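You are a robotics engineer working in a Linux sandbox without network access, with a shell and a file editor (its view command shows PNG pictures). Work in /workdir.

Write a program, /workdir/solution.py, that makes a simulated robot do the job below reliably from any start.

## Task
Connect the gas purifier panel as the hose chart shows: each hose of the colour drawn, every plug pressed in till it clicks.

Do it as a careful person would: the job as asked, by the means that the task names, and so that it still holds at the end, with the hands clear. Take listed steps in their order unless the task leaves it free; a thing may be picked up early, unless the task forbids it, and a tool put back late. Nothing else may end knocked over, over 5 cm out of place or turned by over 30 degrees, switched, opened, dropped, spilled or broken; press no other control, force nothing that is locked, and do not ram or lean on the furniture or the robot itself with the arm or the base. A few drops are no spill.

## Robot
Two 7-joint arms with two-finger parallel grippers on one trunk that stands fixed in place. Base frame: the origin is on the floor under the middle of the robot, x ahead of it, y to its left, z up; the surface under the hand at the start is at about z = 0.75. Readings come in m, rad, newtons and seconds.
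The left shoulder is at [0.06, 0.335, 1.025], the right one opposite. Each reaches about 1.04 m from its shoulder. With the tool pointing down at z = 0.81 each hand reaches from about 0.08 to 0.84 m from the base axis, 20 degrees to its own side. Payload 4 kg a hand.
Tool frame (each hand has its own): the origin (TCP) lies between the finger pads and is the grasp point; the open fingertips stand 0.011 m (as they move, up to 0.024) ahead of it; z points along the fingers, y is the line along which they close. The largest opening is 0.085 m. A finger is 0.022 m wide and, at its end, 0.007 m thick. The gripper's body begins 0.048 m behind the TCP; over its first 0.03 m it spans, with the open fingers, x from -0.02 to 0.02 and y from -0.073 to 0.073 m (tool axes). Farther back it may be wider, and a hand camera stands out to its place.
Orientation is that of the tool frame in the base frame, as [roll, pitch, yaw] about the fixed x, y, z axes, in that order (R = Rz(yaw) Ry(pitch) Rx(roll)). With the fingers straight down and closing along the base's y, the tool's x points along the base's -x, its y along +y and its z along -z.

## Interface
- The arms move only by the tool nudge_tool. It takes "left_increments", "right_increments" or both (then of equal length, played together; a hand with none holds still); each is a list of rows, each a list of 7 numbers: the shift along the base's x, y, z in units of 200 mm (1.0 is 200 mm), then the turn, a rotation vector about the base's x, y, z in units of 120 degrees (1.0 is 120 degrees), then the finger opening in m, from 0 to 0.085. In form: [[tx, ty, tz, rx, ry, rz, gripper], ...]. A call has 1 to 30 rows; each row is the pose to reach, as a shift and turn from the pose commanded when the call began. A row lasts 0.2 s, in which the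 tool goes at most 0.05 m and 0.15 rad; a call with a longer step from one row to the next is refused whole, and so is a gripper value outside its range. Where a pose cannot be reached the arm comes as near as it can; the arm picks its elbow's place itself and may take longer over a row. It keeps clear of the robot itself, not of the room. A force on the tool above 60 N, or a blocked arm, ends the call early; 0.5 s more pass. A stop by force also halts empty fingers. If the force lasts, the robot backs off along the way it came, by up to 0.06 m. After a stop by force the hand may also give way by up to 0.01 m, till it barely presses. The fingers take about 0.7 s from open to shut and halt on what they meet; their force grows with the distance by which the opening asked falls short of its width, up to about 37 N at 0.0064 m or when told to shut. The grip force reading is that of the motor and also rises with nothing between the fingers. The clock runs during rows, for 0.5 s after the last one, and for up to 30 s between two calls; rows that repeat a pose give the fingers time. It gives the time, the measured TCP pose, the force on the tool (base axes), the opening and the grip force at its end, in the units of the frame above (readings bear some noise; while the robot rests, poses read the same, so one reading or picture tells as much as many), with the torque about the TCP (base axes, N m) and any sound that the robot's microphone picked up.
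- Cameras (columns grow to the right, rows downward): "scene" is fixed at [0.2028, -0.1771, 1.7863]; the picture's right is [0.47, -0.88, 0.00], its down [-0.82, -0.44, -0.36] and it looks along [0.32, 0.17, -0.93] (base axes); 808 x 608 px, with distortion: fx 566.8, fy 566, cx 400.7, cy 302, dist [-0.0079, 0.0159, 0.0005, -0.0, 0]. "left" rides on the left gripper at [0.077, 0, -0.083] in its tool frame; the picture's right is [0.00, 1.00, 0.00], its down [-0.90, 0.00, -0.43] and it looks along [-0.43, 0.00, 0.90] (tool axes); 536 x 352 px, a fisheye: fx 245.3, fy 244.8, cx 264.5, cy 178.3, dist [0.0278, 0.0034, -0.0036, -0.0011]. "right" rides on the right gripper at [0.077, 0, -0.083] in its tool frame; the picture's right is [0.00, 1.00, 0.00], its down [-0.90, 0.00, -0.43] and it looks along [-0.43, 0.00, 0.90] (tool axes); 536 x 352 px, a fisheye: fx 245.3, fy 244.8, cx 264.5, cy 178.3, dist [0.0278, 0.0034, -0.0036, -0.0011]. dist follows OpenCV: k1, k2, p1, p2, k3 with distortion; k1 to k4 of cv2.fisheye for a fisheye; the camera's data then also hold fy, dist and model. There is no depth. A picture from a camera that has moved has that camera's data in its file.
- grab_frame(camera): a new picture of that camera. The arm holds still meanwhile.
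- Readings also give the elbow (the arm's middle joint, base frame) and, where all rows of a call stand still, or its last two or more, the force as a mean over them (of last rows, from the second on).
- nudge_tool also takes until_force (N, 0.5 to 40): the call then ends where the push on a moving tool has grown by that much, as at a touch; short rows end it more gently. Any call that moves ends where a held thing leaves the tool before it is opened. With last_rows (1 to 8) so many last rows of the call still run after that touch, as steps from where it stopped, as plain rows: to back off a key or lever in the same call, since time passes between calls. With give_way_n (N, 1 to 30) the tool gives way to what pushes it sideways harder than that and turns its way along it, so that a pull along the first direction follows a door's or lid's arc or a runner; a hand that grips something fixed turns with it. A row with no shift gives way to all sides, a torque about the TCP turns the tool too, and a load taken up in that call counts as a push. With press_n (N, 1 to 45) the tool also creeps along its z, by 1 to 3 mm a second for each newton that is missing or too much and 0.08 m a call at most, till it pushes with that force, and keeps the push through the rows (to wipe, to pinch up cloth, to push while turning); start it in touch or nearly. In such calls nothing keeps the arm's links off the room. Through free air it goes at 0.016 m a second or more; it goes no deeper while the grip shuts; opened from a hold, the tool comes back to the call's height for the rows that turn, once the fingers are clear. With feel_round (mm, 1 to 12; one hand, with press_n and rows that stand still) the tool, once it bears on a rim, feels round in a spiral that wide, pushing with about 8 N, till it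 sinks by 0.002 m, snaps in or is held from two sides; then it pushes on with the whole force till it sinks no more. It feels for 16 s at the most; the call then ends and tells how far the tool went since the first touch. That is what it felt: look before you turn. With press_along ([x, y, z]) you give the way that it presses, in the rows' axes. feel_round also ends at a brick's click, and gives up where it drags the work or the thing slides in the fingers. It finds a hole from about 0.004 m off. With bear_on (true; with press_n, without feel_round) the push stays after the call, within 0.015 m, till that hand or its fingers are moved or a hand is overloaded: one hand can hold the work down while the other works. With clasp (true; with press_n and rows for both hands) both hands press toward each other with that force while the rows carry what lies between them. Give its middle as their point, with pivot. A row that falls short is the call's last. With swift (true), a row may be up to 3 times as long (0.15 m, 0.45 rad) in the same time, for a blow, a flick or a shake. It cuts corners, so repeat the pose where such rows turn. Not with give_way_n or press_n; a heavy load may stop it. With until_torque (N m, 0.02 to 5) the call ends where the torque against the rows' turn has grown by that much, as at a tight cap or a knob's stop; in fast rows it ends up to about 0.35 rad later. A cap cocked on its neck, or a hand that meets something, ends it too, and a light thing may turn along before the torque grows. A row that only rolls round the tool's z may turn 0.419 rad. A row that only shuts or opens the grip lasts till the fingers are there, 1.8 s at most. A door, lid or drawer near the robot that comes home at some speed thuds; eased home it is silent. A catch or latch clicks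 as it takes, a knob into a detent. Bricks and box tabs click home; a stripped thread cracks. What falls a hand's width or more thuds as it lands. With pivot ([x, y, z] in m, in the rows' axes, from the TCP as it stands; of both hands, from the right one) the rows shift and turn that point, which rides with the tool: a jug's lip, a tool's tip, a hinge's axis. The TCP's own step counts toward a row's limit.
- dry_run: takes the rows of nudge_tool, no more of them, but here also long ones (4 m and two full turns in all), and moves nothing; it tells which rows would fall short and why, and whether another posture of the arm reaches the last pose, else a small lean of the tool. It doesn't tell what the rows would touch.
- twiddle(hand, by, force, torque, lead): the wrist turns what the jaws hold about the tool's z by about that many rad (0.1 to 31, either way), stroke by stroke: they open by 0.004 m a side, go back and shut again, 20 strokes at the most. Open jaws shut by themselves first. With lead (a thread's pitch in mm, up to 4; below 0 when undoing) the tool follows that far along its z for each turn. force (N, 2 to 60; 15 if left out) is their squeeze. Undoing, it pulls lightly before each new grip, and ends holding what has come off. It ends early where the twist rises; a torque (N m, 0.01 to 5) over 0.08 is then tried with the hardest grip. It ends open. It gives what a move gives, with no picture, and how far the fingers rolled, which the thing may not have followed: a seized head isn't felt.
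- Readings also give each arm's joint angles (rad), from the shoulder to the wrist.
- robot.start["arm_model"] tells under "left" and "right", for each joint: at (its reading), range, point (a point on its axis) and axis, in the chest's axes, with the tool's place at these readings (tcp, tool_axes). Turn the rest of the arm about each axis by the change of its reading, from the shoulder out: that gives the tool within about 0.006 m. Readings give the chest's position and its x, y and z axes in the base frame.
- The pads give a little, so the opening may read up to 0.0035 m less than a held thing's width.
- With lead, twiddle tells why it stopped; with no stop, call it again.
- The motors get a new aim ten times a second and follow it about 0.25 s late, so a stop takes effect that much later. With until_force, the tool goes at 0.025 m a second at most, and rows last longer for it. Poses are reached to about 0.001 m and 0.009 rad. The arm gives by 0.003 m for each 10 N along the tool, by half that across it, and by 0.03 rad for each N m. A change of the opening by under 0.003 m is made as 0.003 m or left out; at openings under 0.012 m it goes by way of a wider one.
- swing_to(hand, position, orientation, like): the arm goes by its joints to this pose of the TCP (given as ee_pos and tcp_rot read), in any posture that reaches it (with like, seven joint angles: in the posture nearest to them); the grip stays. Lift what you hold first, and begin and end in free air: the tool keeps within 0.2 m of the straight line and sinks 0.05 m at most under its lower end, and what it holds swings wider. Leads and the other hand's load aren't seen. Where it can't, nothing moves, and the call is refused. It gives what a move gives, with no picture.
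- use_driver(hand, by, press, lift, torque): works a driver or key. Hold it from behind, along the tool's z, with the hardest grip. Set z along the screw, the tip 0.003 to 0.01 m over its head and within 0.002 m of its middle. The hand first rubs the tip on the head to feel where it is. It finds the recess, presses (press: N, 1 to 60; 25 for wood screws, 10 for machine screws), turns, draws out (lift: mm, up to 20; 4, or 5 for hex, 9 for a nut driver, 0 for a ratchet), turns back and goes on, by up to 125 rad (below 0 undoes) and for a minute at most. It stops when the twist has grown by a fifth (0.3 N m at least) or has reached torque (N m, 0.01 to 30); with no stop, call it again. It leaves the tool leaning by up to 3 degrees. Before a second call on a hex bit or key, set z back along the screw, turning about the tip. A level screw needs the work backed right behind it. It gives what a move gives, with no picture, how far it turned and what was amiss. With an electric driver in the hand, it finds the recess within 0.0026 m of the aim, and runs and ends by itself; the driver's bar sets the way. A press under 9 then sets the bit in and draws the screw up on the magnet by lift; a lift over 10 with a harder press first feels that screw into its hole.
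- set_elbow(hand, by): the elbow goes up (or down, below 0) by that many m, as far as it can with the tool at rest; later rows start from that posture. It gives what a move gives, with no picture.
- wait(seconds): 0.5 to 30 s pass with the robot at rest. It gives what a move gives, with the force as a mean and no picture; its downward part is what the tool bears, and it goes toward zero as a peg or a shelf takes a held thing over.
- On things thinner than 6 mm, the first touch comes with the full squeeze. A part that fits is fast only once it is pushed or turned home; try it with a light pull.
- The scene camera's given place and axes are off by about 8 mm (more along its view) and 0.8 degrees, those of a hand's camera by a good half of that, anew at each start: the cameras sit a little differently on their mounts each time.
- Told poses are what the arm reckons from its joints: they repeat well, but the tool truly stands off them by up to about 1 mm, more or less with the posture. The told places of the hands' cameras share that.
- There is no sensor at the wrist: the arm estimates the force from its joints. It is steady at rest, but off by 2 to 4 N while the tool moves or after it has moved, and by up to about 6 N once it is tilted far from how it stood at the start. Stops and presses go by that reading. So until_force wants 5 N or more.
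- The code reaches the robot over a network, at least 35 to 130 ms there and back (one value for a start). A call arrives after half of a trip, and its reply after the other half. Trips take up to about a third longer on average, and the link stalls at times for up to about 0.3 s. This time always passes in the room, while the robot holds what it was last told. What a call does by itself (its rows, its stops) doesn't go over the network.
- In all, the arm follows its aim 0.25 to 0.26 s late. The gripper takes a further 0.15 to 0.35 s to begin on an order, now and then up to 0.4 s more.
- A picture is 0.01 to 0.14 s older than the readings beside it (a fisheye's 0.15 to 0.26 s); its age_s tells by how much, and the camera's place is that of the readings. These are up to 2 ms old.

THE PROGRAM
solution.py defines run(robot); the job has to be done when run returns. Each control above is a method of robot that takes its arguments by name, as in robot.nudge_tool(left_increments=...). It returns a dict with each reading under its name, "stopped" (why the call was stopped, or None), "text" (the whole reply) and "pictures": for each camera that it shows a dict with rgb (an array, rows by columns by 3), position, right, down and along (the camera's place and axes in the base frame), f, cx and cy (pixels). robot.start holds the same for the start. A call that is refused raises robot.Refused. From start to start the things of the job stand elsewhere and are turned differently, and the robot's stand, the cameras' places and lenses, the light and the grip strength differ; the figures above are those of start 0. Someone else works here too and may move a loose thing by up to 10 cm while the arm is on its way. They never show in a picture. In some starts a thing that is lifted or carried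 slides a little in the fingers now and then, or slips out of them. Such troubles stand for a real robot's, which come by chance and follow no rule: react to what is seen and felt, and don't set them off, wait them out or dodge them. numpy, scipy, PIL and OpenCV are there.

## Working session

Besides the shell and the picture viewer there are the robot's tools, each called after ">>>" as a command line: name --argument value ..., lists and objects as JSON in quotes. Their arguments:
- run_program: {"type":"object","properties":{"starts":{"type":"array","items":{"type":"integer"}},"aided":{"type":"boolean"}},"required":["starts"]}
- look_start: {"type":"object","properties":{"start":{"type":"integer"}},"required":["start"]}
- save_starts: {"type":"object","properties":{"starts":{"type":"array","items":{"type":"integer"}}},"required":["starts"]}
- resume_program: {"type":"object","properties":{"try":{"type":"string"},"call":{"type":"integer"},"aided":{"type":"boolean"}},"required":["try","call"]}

Start 0 reads:
t: 0.0
left_ee_pos: [0.4363, 0.1446, 1.0692]
left_tcp_rot: [-3.14, 0.0, -3.141]
left_contact_force: [0.0, 0.0, 0.0]
left_moment: [0.0, 0.0, 0.0]
left_width: 0.0851
left_finger_force: 0.1
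left_joint angles: [-0.072, 0.349, -0.752, 1.457, 0.237, 1.428, 2.457]
left_elbow: [0.1991, 0.3471, 1.422]
right_ee_pos: [0.4825, -0.2504, 1.0068]
right_tcp_rot: [-3.141, 0.0, -3.141]
right_contact_force: [0.0, 0.0, 0.0]
right_moment: [0.0, 0.0, 0.0]
right_width: 0.0851
right_finger_force: 0.1
right_joint angles: [-0.578, 0.674, -1.335, 1.567, 0.661, 1.428, 2.335]
right_elbow: [0.2709, -0.479, 1.3569]
chest position: [-0.0001, 0.0001, 1.0247]
chest axes: [[1.0, 0.0004, 0.0], [-0.0004, 1.0, 0.0], [0.0, 0.0, 1.0]]
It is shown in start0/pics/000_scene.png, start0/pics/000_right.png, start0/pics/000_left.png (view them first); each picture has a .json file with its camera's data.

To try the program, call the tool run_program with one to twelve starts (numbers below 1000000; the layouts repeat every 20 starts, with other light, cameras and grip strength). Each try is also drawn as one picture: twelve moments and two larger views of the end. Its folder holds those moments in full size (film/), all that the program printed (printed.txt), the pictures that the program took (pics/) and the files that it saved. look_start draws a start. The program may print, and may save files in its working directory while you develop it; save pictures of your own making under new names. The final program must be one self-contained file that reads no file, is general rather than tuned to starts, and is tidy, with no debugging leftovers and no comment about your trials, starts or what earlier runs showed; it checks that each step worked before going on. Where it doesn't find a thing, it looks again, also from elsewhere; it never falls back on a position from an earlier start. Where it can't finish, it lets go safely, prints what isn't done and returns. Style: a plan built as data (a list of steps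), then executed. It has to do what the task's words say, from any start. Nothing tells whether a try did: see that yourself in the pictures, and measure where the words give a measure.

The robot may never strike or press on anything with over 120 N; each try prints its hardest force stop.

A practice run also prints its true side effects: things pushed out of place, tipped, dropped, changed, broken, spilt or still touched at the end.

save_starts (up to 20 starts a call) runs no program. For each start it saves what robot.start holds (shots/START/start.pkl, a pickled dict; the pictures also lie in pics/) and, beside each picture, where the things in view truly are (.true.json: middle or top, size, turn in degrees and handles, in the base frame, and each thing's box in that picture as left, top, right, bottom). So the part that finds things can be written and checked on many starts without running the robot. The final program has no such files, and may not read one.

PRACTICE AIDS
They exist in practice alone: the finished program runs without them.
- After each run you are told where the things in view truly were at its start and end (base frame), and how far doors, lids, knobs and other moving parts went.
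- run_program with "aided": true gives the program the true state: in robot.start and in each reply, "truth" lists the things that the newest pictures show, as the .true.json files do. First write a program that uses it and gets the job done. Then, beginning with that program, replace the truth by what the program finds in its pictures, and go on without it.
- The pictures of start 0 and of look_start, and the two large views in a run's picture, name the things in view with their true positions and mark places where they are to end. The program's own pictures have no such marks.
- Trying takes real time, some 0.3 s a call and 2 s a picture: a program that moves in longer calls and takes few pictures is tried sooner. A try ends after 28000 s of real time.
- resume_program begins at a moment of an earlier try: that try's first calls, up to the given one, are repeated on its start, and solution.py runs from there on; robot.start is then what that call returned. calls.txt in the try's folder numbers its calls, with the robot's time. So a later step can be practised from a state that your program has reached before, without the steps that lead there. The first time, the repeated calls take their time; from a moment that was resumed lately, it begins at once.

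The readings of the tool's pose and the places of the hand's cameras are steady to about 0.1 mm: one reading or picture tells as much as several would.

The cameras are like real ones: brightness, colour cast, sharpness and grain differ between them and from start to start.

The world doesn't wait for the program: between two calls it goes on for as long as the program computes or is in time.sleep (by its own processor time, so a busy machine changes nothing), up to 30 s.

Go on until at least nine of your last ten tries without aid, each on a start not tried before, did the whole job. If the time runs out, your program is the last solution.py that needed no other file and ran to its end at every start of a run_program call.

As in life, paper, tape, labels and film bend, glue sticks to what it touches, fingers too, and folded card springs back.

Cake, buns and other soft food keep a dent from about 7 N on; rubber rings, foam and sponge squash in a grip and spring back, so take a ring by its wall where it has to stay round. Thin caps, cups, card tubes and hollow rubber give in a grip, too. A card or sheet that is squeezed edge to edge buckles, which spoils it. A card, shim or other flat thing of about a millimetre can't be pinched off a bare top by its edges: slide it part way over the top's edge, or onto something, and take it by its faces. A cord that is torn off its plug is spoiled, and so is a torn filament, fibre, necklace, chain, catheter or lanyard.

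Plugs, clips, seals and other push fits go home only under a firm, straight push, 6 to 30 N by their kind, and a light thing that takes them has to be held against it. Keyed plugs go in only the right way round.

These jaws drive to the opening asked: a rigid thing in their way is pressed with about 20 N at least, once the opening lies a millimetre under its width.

```bash
cd /workdir; ls -laR . | head -50; cat start0/pics/*.json; nproc; free -g; python3 -c "import cv2, numpy, scipy; print(cv2.__version__, numpy.__version__, scipy.__version__)"
```

```text
.:
total 16
drwxr-xr-x  4 agent agent 4096 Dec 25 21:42 .
drwxr-xr-x 22 root  root  4096 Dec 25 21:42 ..
drwxr-xr-x  2 agent agent 4096 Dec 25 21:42 pics
drwxr-xr-x  3 agent agent 4096 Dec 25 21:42 start0

./pics:
total 8
drwxr-xr-x 2 agent agent 4096 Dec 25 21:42 .
drwxr-xr-x 4 agent agent 4096 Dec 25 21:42 ..

./start0:
total 12
drwxr-xr-x 3 agent agent 4096 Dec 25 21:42 .
drwxr-xr-x 4 agent agent 4096 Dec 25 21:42 ..
drwxr-xr-x 2 agent agent 4096 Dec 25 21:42 pics

./start0/pics:
total 1268
drwxr-xr-x 2 agent agent   4096 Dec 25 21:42 .
drwxr-xr-x 3 agent agent   4096 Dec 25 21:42 ..
-rw-r--r-- 1 agent agent    271 Jan  1  1970 000_left.json
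-rw-r--r-- 1 agent agent 342797 Jan  1  1970 000_left.png
-rw-r--r-- 1 agent agent    272 Jan  1  1970 000_right.json
-rw-r--r-- 1 agent agent 266646 Jan  1  1970 000_right.png
-rw-r--r-- 1 agent agent    273 Jan  1  1970 000_scene.json
-rw-r--r-- 1 agent agent 661539 Jan  1  1970 000_scene.png
{"position": [0.3591, 0.1433, 1.1514], "right": [0.0001, 1.0, -0.0017], "down": [0.9023, 0.0006, 0.431], "along": [0.431, -0.0015, -0.9023], "f": 245.3, "cx": 264.5, "cy": 178.3, "fy": 244.8, "dist": [0.0278, 0.0034, -0.0036, -0.0011], "model": "fisheye", "age_s": 0.224}{"position": [0.4058, -0.2495, 1.0893], "right": [0.0003, 1.0, -0.0], "down": [0.9022, -0.0003, 0.4315], "along": [0.4315, -0.0002, -0.9022], "f": 245.3, "cx": 264.5, "cy": 178.3, "fy": 244.8, "dist": [0.0278, 0.0034, -0.0036, -0.0011], "model": "fisheye", "age_s": 0.202}{"position": [0.2028, -0.1771, 1.7863], "right": [0.47, -0.8827, 0.0], "down": [-0.8239, -0.4387, -0.3588], "along": [0.3167, 0.1686, -0.9334], "f": 566.8, "cx": 400.7, "cy": 302.0, "fy": 566.0, "dist": [-0.0079, 0.0159, 0.0005, -0.0, 0], "model": "radial", "age_s": 0.091}2
               total        used        free      shared  buff/cache   available
Mem:               3           0           3           0           0           3
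Swap:              0           0           0
4.12.0 2.3.5 1.16.1
```

View /workdir/start0/pics/000_scene.png

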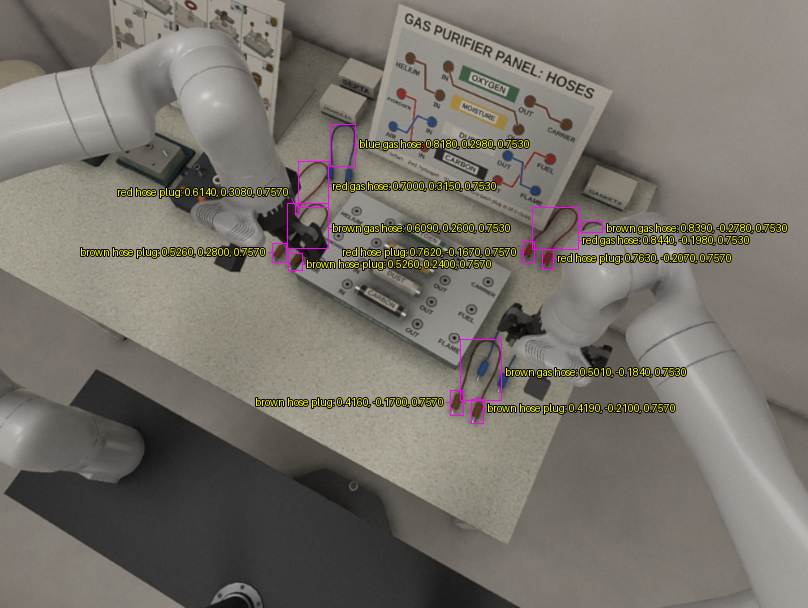

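View /workdir/start0/pics/000_right.png

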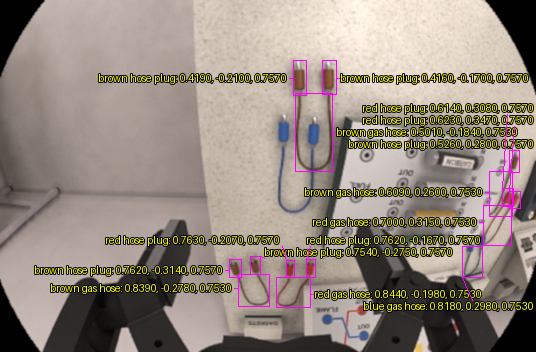

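View /workdir/start0/pics/000_left.png

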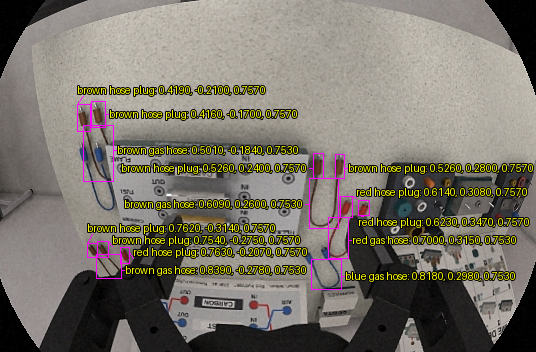

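>>> save_starts --starts '[0,1,2,3,4,5,6,7,8,9,10,11,12,13,14,15,16,17,18,19]'

```text
shots/0: start.pkl, pics/000_scene.true.json, pics/000_right.true.json, pics/000_left.true.json
shots/1: start.pkl, pics/000_scene.true.json, pics/000_right.true.json, pics/000_left.true.json
shots/2: start.pkl, pics/000_scene.true.json, pics/000_right.true.json, pics/000_left.true.json
shots/3: start.pkl, pics/000_scene.true.json, pics/000_right.true.json, pics/000_left.true.json
shots/4: start.pkl, pics/000_scene.true.json, pics/000_right.true.json, pics/000_left.true.json
shots/5: start.pkl, pics/000_scene.true.json, pics/000_right.true.json, pics/000_left.true.json
shots/6: start.pkl, pics/000_scene.true.json, pics/000_right.true.json, pics/000_left.true.json
shots/7: start.pkl, pics/000_scene.true.json, pics/000_right.true.json, pics/000_left.true.json
shots/8: start.pkl, pics/000_scene.true.json, pics/000_right.true.json, pics/000_left.true.json
shots/9: start.pkl, pics/000_scene.true.json, pics/000_right.true.json, pics/000_left.true.json
shots/10: start.pkl, pics/000_scene.true.json, pics/000_right.true.json, pics/000_left.true.json
shots/11: start.pkl, pics/000_scene.true.json, pics/000_right.true.json, pics/000_left.true.json
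shots/12: start.pkl, pics/000_scene.true.json, pics/000_right.true.json, pics/000_left.true.json
shots/13: start.pkl, pics/000_scene.true.json, pics/000_right.true.json, pics/000_left.true.json
shots/14: start.pkl, pics/000_scene.true.json, pics/000_right.true.json, pics/000_left.true.json
shots/15: start.pkl, pics/000_scene.true.json, pics/000_right.true.json, pics/000_left.true.json
shots/16: start.pkl, pics/000_scene.true.json, pics/000_right.true.json, pics/000_left.true.json
shots/17: start.pkl, pics/000_scene.true.json, pics/000_right.true.json, pics/000_left.true.json
shots/18: start.pkl, pics/000_scene.true.json, pics/000_right.true.json, pics/000_left.true.json
shots/19: start.pkl, pics/000_scene.true.json, pics/000_right.true.json, pics/000_left.true.json
```

```bash
cd /workdir; ls -la shots/0 shots/0/pics; cat shots/0/pics/000_scene.true.json; echo; python3 -c "
import pickle
d=pickle.load(open('shots/0/start.pkl','rb'))
for k,v in d.items():
    if k=='pictures':
        for c,p in v.items(): print(c,{a:(b.shape if hasattr(b,'shape') and b.ndim>1 else b) for a,b in p.items()})
    else: print(k,v)
"
```

```text
shots/0:
total 2564
drwxr-xr-x  3 agent agent    4096 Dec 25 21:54 .
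drwxr-xr-x 22 agent agent    4096 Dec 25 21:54 ..
drwxr-xr-x  2 agent agent    4096 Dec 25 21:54 pics
-rw-r--r--  1 agent agent 2610772 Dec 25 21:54 start.pkl

shots/0/pics:
total 1240
drwxr-xr-x 2 agent agent   4096 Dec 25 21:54 .
drwxr-xr-x 3 agent agent   4096 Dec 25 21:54 ..
-rw-r--r-- 1 agent agent    271 Jan  1  1970 000_left.json
-rw-r--r-- 1 agent agent 332315 Jan  1  1970 000_left.png
-rw-r--r-- 1 agent agent   2995 Jan  1  1970 000_left.true.json
-rw-r--r-- 1 agent agent    272 Jan  1  1970 000_right.json
-rw-r--r-- 1 agent agent 240461 Jan  1  1970 000_right.png
-rw-r--r-- 1 agent agent   3027 Jan  1  1970 000_right.true.json
-rw-r--r-- 1 agent agent    273 Jan  1  1970 000_scene.json
-rw-r--r-- 1 agent agent 657902 Jan  1  1970 000_scene.png
-rw-r--r-- 1 agent agent   2974 Jan  1  1970 000_scene.true.json
{"time_s": 0.0, "things": [{"name": "brown gas hose", "centre": [0.609, 0.26, 0.753], "corners": [[0.548, 0.28, 0.757], [0.548, 0.24, 0.757], [0.656, 0.244, 0.752], [0.658, 0.278, 0.752]], "top_z": 0.757, "box": [287, 203, 328, 248]}, {"name": "brown hose plug", "centre": [0.526, 0.28, 0.757], "size": [0.015, 0.015, 0.046], "yaw": -90.0, "tilt": 90, "foot_top_z": [0.75, 0.765], "box": [272, 243, 286, 262]}, {"name": "brown hose plug", "centre": [0.526, 0.24, 0.757], "size": [0.015, 0.015, 0.046], "yaw": -90.0, "tilt": 90, "foot_top_z": [0.75, 0.765], "box": [288, 253, 302, 270]}, {"name": "brown gas hose", "centre": [0.501, -0.184, 0.753], "corners": [[0.438, -0.168, 0.757], [0.441, -0.208, 0.757], [0.548, -0.198, 0.752], [0.548, -0.164, 0.752]], "top_z": 0.757, "box": [460, 339, 501, 400]}, {"name": "brown hose plug", "centre": [0.416, -0.17, 0.757], "size": [0.015, 0.015, 0.046], "yaw": -86.0, "tilt": 90, "foot_top_z": [0.75, 0.765], "box": [450, 390, 463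, 415]}, {"name": "brown hose plug", "centre": [0.419, -0.21, 0.757], "size": [0.015, 0.015, 0.046], "yaw": -87.0, "tilt": 90, "foot_top_z": [0.75, 0.765], "box": [471, 399, 483, 423]}, {"name": "brown gas hose", "centre": [0.839, -0.278, 0.753], "corners": [[0.775, -0.27, 0.757], [0.783, -0.31, 0.757], [0.888, -0.285, 0.752], [0.883, -0.251, 0.752]], "top_z": 0.757, "box": [581, 221, 602, 232]}, {"name": "brown hose plug", "centre": [0.754, -0.275, 0.757], "size": [0.015, 0.015, 0.046], "yaw": -78.0, "tilt": 90, "foot_top_z": [0.75, 0.765]}, {"name": "brown hose plug", "centre": [0.762, -0.314, 0.757], "size": [0.015, 0.015, 0.046], "yaw": -79.0, "tilt": 90, "foot_top_z": [0.75, 0.765]}, {"name": "red gas hose", "centre": [0.7, 0.315, 0.753], "corners": [[0.636, 0.303, 0.757], [0.748, 0.297, 0.752], [0.751, 0.326, 0.752], [0.644, 0.342, 0.757]], "top_z": 0.757, "box": [298, 161, 328, 207]}, {"name": "red hose plug", "centre": [0.623, 0.347, 0.757], "size": [0.015, 0.015, 0.046], "yaw": -102.0, "tilt": 90, "foot_top_z": [0.75, 0.765]}, {"name": "red hose plug", "centre": [0.614, 0.308, 0.757], "size": [0.015, 0.015, 0.046], "yaw": -103.0, "tilt": 90, "foot_top_z": [0.75, 0.765], "box": [295, 205, 299, 214]}, {"name": "red gas hose", "centre": [0.844, -0.198, 0.753], "corners": [[0.785, -0.206, 0.757], [0.891, -0.223, 0.752], [0.894, -0.193, 0.752], [0.784, -0.166, 0.757]], "top_z": 0.757, "box": [532, 207, 578, 249]}, {"name": "red hose plug", "centre": [0.762, -0.167, 0.757], "size": [0.015, 0.015, 0.046], "yaw": -89.0, "tilt": 90, "foot_top_z": [0.75, 0.765], "box": [523, 241, 534, 262]}, {"name": "red hose plug", "centre": [0.763, -0.207, 0.757], "size": [0.015, 0.015, 0.046], "yaw": -89.0, "tilt": 90, "foot_top_z": [0.75, 0.765], "box": [542, 249, 553, 269]}, {"name":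 "blue gas hose", "centre": [0.818, 0.298, 0.753], "corners": [[0.755, 0.291, 0.757], [0.77, 0.254, 0.757], [0.868, 0.303, 0.752], [0.853, 0.332, 0.752]], "top_z": 0.757, "box": [330, 124, 355, 166]}]}
stopped None
text t: 0.0
left_ee_pos: [0.4363, 0.1446, 1.0692]
left_tcp_rot: [-3.14, 0.0, -3.141]
left_contact_force: [0.0, 0.0, 0.0]
left_moment: [0.0, 0.0, 0.0]
left_width: 0.0851
left_finger_force: 0.1
left_joint angles: [-0.072, 0.349, -0.752, 1.457, 0.237, 1.428, 2.457]
left_elbow: [0.1991, 0.3471, 1.422]
right_ee_pos: [0.4825, -0.2504, 1.0068]
right_tcp_rot: [-3.141, 0.0, -3.141]
right_contact_force: [0.0, 0.0, 0.0]
right_moment: [0.0, 0.0, 0.0]
right_width: 0.0851
right_finger_force: 0.1
right_joint angles: [-0.578, 0.674, -1.335, 1.567, 0.661, 1.428, 2.335]
right_elbow: [0.2709, -0.479, 1.3569]
chest position: [-0.0001, 0.0001, 1.0247]
chest axes: [[1.0, 0.0004, 0.0], [-0.0004, 1.0, 0.0], [0.0, 0.0, 1.0]]
t 0.0
left_ee_pos [0.4363, 0.1446, 1.0692]
left_tcp_rot [-3.14, 0.0, -3.141]
left_contact_force [0.0, 0.0, 0.0]
left_moment [0.0, 0.0, 0.0]
left_width 0.0851
left_finger_force 0.1
left_joint angles [-0.072, 0.349, -0.752, 1.457, 0.237, 1.428, 2.457]
left_elbow [0.1991, 0.3471, 1.422]
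right_ee_pos [0.4825, -0.2504, 1.0068]
right_tcp_rot [-3.141, 0.0, -3.141]
right_contact_force [0.0, 0.0, 0.0]
right_moment [0.0, 0.0, 0.0]
right_width 0.0851
right_finger_force 0.1
right_joint angles [-0.578, 0.674, -1.335, 1.567, 0.661, 1.428, 2.335]
right_elbow [0.2709, -0.479, 1.3569]
chest position [-0.0001, 0.0001, 1.0247]
chest axes [[1.0, 0.0004, 0.0], [-0.0004, 1.0, 0.0], [0.0, 0.0, 1.0]]
scene {'position': array([ 0.2028, -0.1771,  1.7863]), 'right': array([ 0.47  , -0.8827,  0.    ]), 'down': array([-0.8239, -0.4387, -0.3588]), 'along': array([ 0.3167,  0.1686, -0.9334]), 'f': 566.8, 'cx': 400.7, 'cy': 302.0, 'fy': 566.0, 'dist': array([-0.0079,  0.0159,  0.0005, -0.    ,  0.    ]), 'model': 'radial', 'age_s': 0.091, 'rgb': (608, 808, 3)}
right {'position': array([ 0.4058, -0.2495,  1.0893]), 'right': array([ 3.e-04,  1.e+00, -0.e+00]), 'down': array([ 9.022e-01, -3.000e-04,  4.315e-01]), 'along': array([ 4.315e-01, -2.000e-04, -9.022e-01]), 'f': 245.3, 'cx': 264.5, 'cy': 178.3, 'fy': 244.8, 'dist': array([ 0.0278,  0.0034, -0.0036, -0.0011]), 'model': 'fisheye', 'age_s': 0.202, 'rgb': (352, 536, 3)}
left {'position': array([0.3591, 0.1433, 1.1514]), 'right': array([ 1.0e-04,  1.0e+00, -1.7e-03]), 'down': array([9.023e-01, 6.000e-04, 4.310e-01]), 'along': array([ 0.431 , -0.0015, -0.9023]), 'f': 245.3, 'cx': 264.5, 'cy': 178.3, 'fy': 244.8, 'dist': array([ 0.0278,  0.0034, -0.0036, -0.0011]), 'model': 'fisheye', 'age_s': 0.224, 'rgb': (352, 536, 3)}
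arm_model {'left': {'at': [-0.07138, 0.34924, -0.75241, 1.45648, 0.23736, 1.42803, 2.45795], 'range': [[-3.05433, 3.05433], [-2.19911, 2.19911], [-3.05433, 3.05433], [0.03491, 2.53073], [-3.05433, 3.05433], [-2.04204, 2.04204], [-3.05433, 3.05433]], 'point': [[0.06, 0.33, -0.1284], [0.0596, 0.3354, 0.0], [0.131, 0.3469, 0.1977], [0.199, 0.3471, 0.3968], [0.3552, 0.2117, 0.3689], [0.4363, 0.1453, 0.354], [0.4363, 0.1449, 0.1865]], 'axis': [[0.0, 0.0, -1.0], [-0.0714, 0.9975, 0.0], [0.3414, 0.0244, 0.9396], [0.5884, 0.774, -0.2339], [0.7671, -0.6258, -0.1411], [0.632, 0.775, -0.0011], [0.0002, -0.0016, -1.0]], 'slides': [False, False, False, False, False, False, False], 'tcp': [0.4363, 0.1447, 0.0445], 'tool_axes': [[-1.0, 0.0004, -0.0002], [0.0004, 1.0, -0.0016], [0.0002, -0.0016, -1.0]]}, 'right': {'at': [-0.57735, 0.67457, -1.3357, 1.56748, 0.66113, 1.42716, 2.33455], 'range': [[-3.05433, 3.05433], [-2.19911, 2.19911], [-3.05433, 3.05433], [0.03491, 2.53073], [-3.05433, 3.05433], [-2.04204, 2.04204], [-3.05433, 3.05433]], 'point': [[0.06, -0.33, -0.1284], [0.0571, -0.3345, 0.0], [0.1637, -0.4116, 0.1643], [0.2705, -0.4794, 0.3325], [0.4101, -0.3266, 0.3066], [0.4825, -0.2508, 0.2915], [0.4824, -0.2507, 0.124]], 'axis': [[0.0, 0.0, 1.0], [0.5458, 0.8379, 0.0], [-0.5233, 0.3408, -0.781], [-0.5093, 0.6098, 0.6073], [-0.685, -0.7144, 0.1428], [-0.7218, 0.6921, -0.0004], [-0.0005, 0.0001, 1.0]], 'slides': [False, False, False, False, False, False, False], 'tcp': [0.4825, -0.2507, -0.018], 'tool_axes': [[-1.0, 0.0006, -0.0005], [0.0006, 1.0, -0.0001], [0.0005, -0.0001, -1.0]]}}
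```

View /workdir/shots/0/pics/000_scene.png

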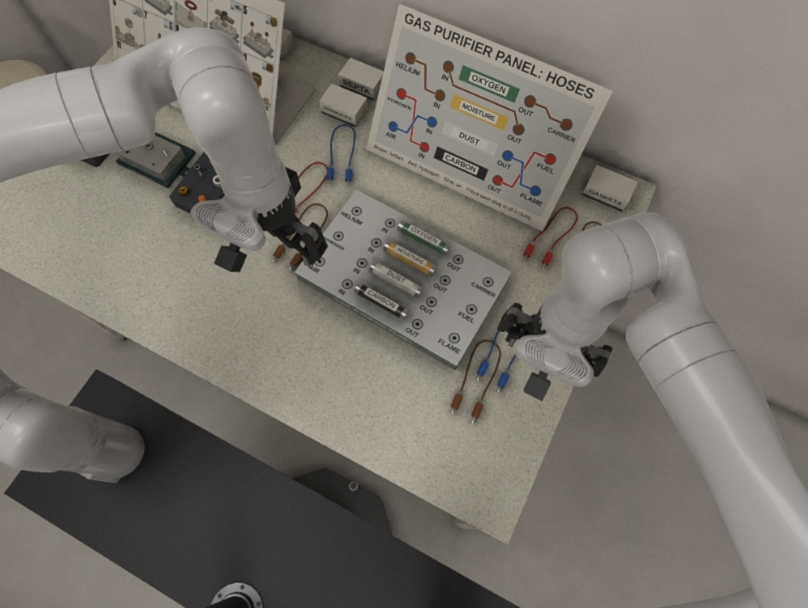

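```bash
cd /workdir; mkdir -p v; python3 -c "
import cv2
im=cv2.imread('shots/0/pics/000_scene.png')
c=im[0:440,260:660]
cv2.imwrite('v/a.png',cv2.resize(c,None,fx=3,fy=3,interpolation=cv2.INTER_CUBIC))
import numpy as np
for g in range(0,20,4):
    ims=[cv2.imread(f'shots/{i}/pics/000_scene.png') for i in range(g,g+4)]
    print([i.shape for i in ims])
    ims=[cv2.resize(i,(808,608)) for i in ims]
    cv2.imwrite(f'v/g{g}.png',np.vstack([np.hstack(ims[:2]),np.hstack(ims[2:])]))
"; for i in $(seq 0 19); do cat shots/$i/pics/000_scene.json; echo; done
```

```text
[(608, 808, 3), (608, 808, 3), (608, 808, 3), (608, 808, 3)]
[(608, 808, 3), (608, 808, 3), (608, 808, 3), (608, 808, 3)]
[(608, 808, 3), (608, 808, 3), (608, 808, 3), (608, 808, 3)]
[(608, 808, 3), (608, 808, 3), (608, 808, 3), (608, 808, 3)]
[(608, 808, 3), (608, 808, 3), (608, 808, 3), (608, 808, 3)]
{"position": [0.2028, -0.1771, 1.7863], "right": [0.47, -0.8827, 0.0], "down": [-0.8239, -0.4387, -0.3588], "along": [0.3167, 0.1686, -0.9334], "f": 566.8, "cx": 400.7, "cy": 302.0, "fy": 566.0, "dist": [-0.0079, 0.0159, 0.0005, -0.0, 0], "model": "radial", "age_s": 0.091}
{"position": [0.2434, -0.7483, 1.2136], "right": [0.9028, -0.4301, 0.0], "down": [-0.1763, -0.3702, -0.9121], "along": [0.3923, 0.8234, -0.41], "f": 795.3, "cx": 400.7, "cy": 302.0, "fy": 794.1, "dist": [-0.0079, 0.0159, 0.0005, -0.0, 0], "model": "radial", "age_s": 0.077}
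{"position": [-0.0442, -0.731, 1.1468], "right": [0.7373, -0.6755, 0.0], "down": [-0.1975, -0.2156, -0.9563], "along": [0.646, 0.7051, -0.2924], "f": 806.2, "cx": 400.7, "cy": 302.0, "fy": 805.1, "dist": [-0.0079, 0.0159, 0.0005, -0.0, 0], "model": "radial", "age_s": 0.12}
{"position": [0.2216, 0.1092, 2.1294], "right": [-0.595, -0.8037, 0.0], "down": [-0.7541, 0.5583, -0.3458], "along": [0.278, -0.2058, -0.9383], "f": 806.2, "cx": 400.7, "cy": 302.0, "fy": 805.1, "dist": [-0.0079, 0.0159, 0.0005, -0.0, 0], "model": "radial", "age_s": 0.134}
{"position": [0.1144, -0.7267, 1.1693], "right": [0.8387, -0.5445, 0.0], "down": [-0.1833, -0.2823, -0.9416], "along": [0.5128, 0.7898, -0.3366], "f": 792.4, "cx": 400.7, "cy": 302.0, "fy": 791.3, "dist": [-0.0079, 0.0159, 0.0005, -0.0, 0], "model": "radial", "age_s": 0.111}
{"position": [0.2358, 0.7961, 1.206], "right": [-0.9148, -0.4038, 0.0], "down": [-0.1549, 0.3508, -0.9235], "along": [0.3729, -0.8449, -0.3835], "f": 779.6, "cx": 400.7, "cy": 302.0, "fy": 778.5, "dist": [-0.0079, 0.0159, 0.0005, -0.0, 0], "model": "radial", "age_s": 0.03}
{"position": [0.0313, -0.7801, 1.2059], "right": [0.8128, -0.5826, 0.0], "down": [-0.2098, -0.2927, -0.9329], "along": [0.5435, 0.7582, -0.3602], "f": 806.2, "cx": 400.7, "cy": 302.0, "fy": 805.1, "dist": [-0.0079, 0.0159, 0.0005, -0.0, 0], "model": "radial", "age_s": 0.025}
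{"position": [0.2192, 0.7827, 1.1995], "right": [-0.9148, -0.4039, 0.0], "down": [-0.1617, 0.3662, -0.9164], "along": [0.3701, -0.8383, -0.4003], "f": 797.7, "cx": 400.7, "cy": 302.0, "fy": 796.6, "dist": [-0.0079, 0.0159, 0.0005, -0.0, 0], "model": "radial", "age_s": 0.123}
{"position": [0.2282, -0.2917, 1.8599], "right": [0.6547, -0.7559, 0.0], "down": [-0.6958, -0.6026, -0.3907], "along": [0.2954, 0.2558, -0.9205], "f": 601.9, "cx": 400.7, "cy": 302.0, "fy": 601.0, "dist": [-0.0079, 0.0159, 0.0005, -0.0, 0], "model": "radial", "age_s": 0.1}
{"position": [0.3932, 0.6885, 1.6403], "right": [-0.974, -0.2267, 0.0], "down": [-0.1831, 0.7868, -0.5894], "along": [0.1336, -0.5741, -0.8078], "f": 651.2, "cx": 400.7, "cy": 302.0, "fy": 650.3, "dist": [-0.0079, 0.0159, 0.0005, -0.0, 0], "model": "radial", "age_s": 0.037}
{"position": [0.0384, 1.0647, 1.5499], "right": [-0.8844, -0.4668, 0.0], "down": [-0.2489, 0.4716, -0.8459], "along": [0.3949, -0.7481, -0.5333], "f": 806.2, "cx": 400.7, "cy": 302.0, "fy": 805.1, "dist": [-0.0079, 0.0159, 0.0005, -0.0, 0], "model": "radial", "age_s": 0.044}
{"position": [0.1934, 0.0128, 2.186], "right": [-0.2759, -0.9612, 0.0], "down": [-0.913, 0.2621, -0.3126], "along": [0.3005, -0.0863, -0.9499], "f": 806.2, "cx": 400.7, "cy": 302.0, "fy": 805.1, "dist": [-0.0079, 0.0159, 0.0005, -0.0, 0], "model": "radial", "age_s": 0.034}
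{"position": [0.1971, -0.0377, 1.8442], "right": [0.1959, -0.9806, 0.0], "down": [-0.9508, -0.1899, -0.2446], "along": [0.2399, 0.0479, -0.9696], "f": 596.1, "cx": 400.7, "cy": 302.0, "fy": 595.2, "dist": [-0.0079, 0.0159, 0.0005, -0.0, 0], "model": "radial", "age_s": 0.037}
{"position": [0.3994, -0.7021, 1.56], "right": [0.9849, -0.1732, 0.0], "down": [-0.1227, -0.6975, -0.7061], "along": [0.1223, 0.6954, -0.7082], "f": 673.1, "cx": 400.7, "cy": 302.0, "fy": 672.1, "dist": [-0.0079, 0.0159, 0.0005, -0.0, 0], "model": "radial", "age_s": 0.119}
{"position": [0.3404, 0.8822, 1.0943], "right": [-0.9629, -0.2697, 0.0], "down": [-0.0719, 0.2565, -0.9639], "along": [0.26, -0.9281, -0.2664], "f": 759.6, "cx": 400.7, "cy": 302.0, "fy": 758.5, "dist": [-0.0079, 0.0159, 0.0005, -0.0, 0], "model": "radial", "age_s": 0.088}
{"position": [0.0827, 0.8188, 1.1625], "right": [-0.8549, -0.5188, 0.0], "down": [-0.1774, 0.2923, -0.9397], "along": [0.4875, -0.8034, -0.3419], "f": 806.2, "cx": 400.7, "cy": 302.0, "fy": 805.1, "dist": [-0.0079, 0.0159, 0.0005, -0.0, 0], "model": "radial", "age_s": 0.077}
{"position": [0.1639, 0.1861, 2.1736], "right": [-0.5487, -0.836, 0.0], "down": [-0.7842, 0.5147, -0.3465], "along": [0.2897, -0.1901, -0.9381], "f": 806.2, "cx": 400.7, "cy": 302.0, "fy": 805.1, "dist": [-0.0079, 0.0159, 0.0005, -0.0, 0], "model": "radial", "age_s": 0.121}
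{"position": [0.13, 0.8255, 1.0652], "right": [-0.8537, -0.5208, 0.0], "down": [-0.1367, 0.2242, -0.9649], "along": [0.5025, -0.8237, -0.2626], "f": 806.2, "cx": 400.7, "cy": 302.0, "fy": 805.1, "dist": [-0.0079, 0.0159, 0.0005, -0.0, 0], "model": "radial", "age_s": 0.056}
{"position": [-0.0243, 0.69, 1.1241], "right": [-0.7483, -0.6634, 0.0], "down": [-0.2098, 0.2366, -0.9487], "along": [0.6294, -0.7099, -0.3162], "f": 806.2, "cx": 400.7, "cy": 302.0, "fy": 805.1, "dist": [-0.0079, 0.0159, 0.0005, -0.0, 0], "model": "radial", "age_s": 0.045}
{"position": [0.3428, -0.0324, 1.866], "right": [0.0634, -0.998, 0.0], "down": [-0.9719, -0.0618, -0.2273], "along": [0.2269, 0.0144, -0.9738], "f": 504.2, "cx": 400.7, "cy": 302.0, "fy": 503.5, "dist": [-0.0079, 0.0159, 0.0005, -0.0, 0], "model": "radial", "age_s": 0.019}
```

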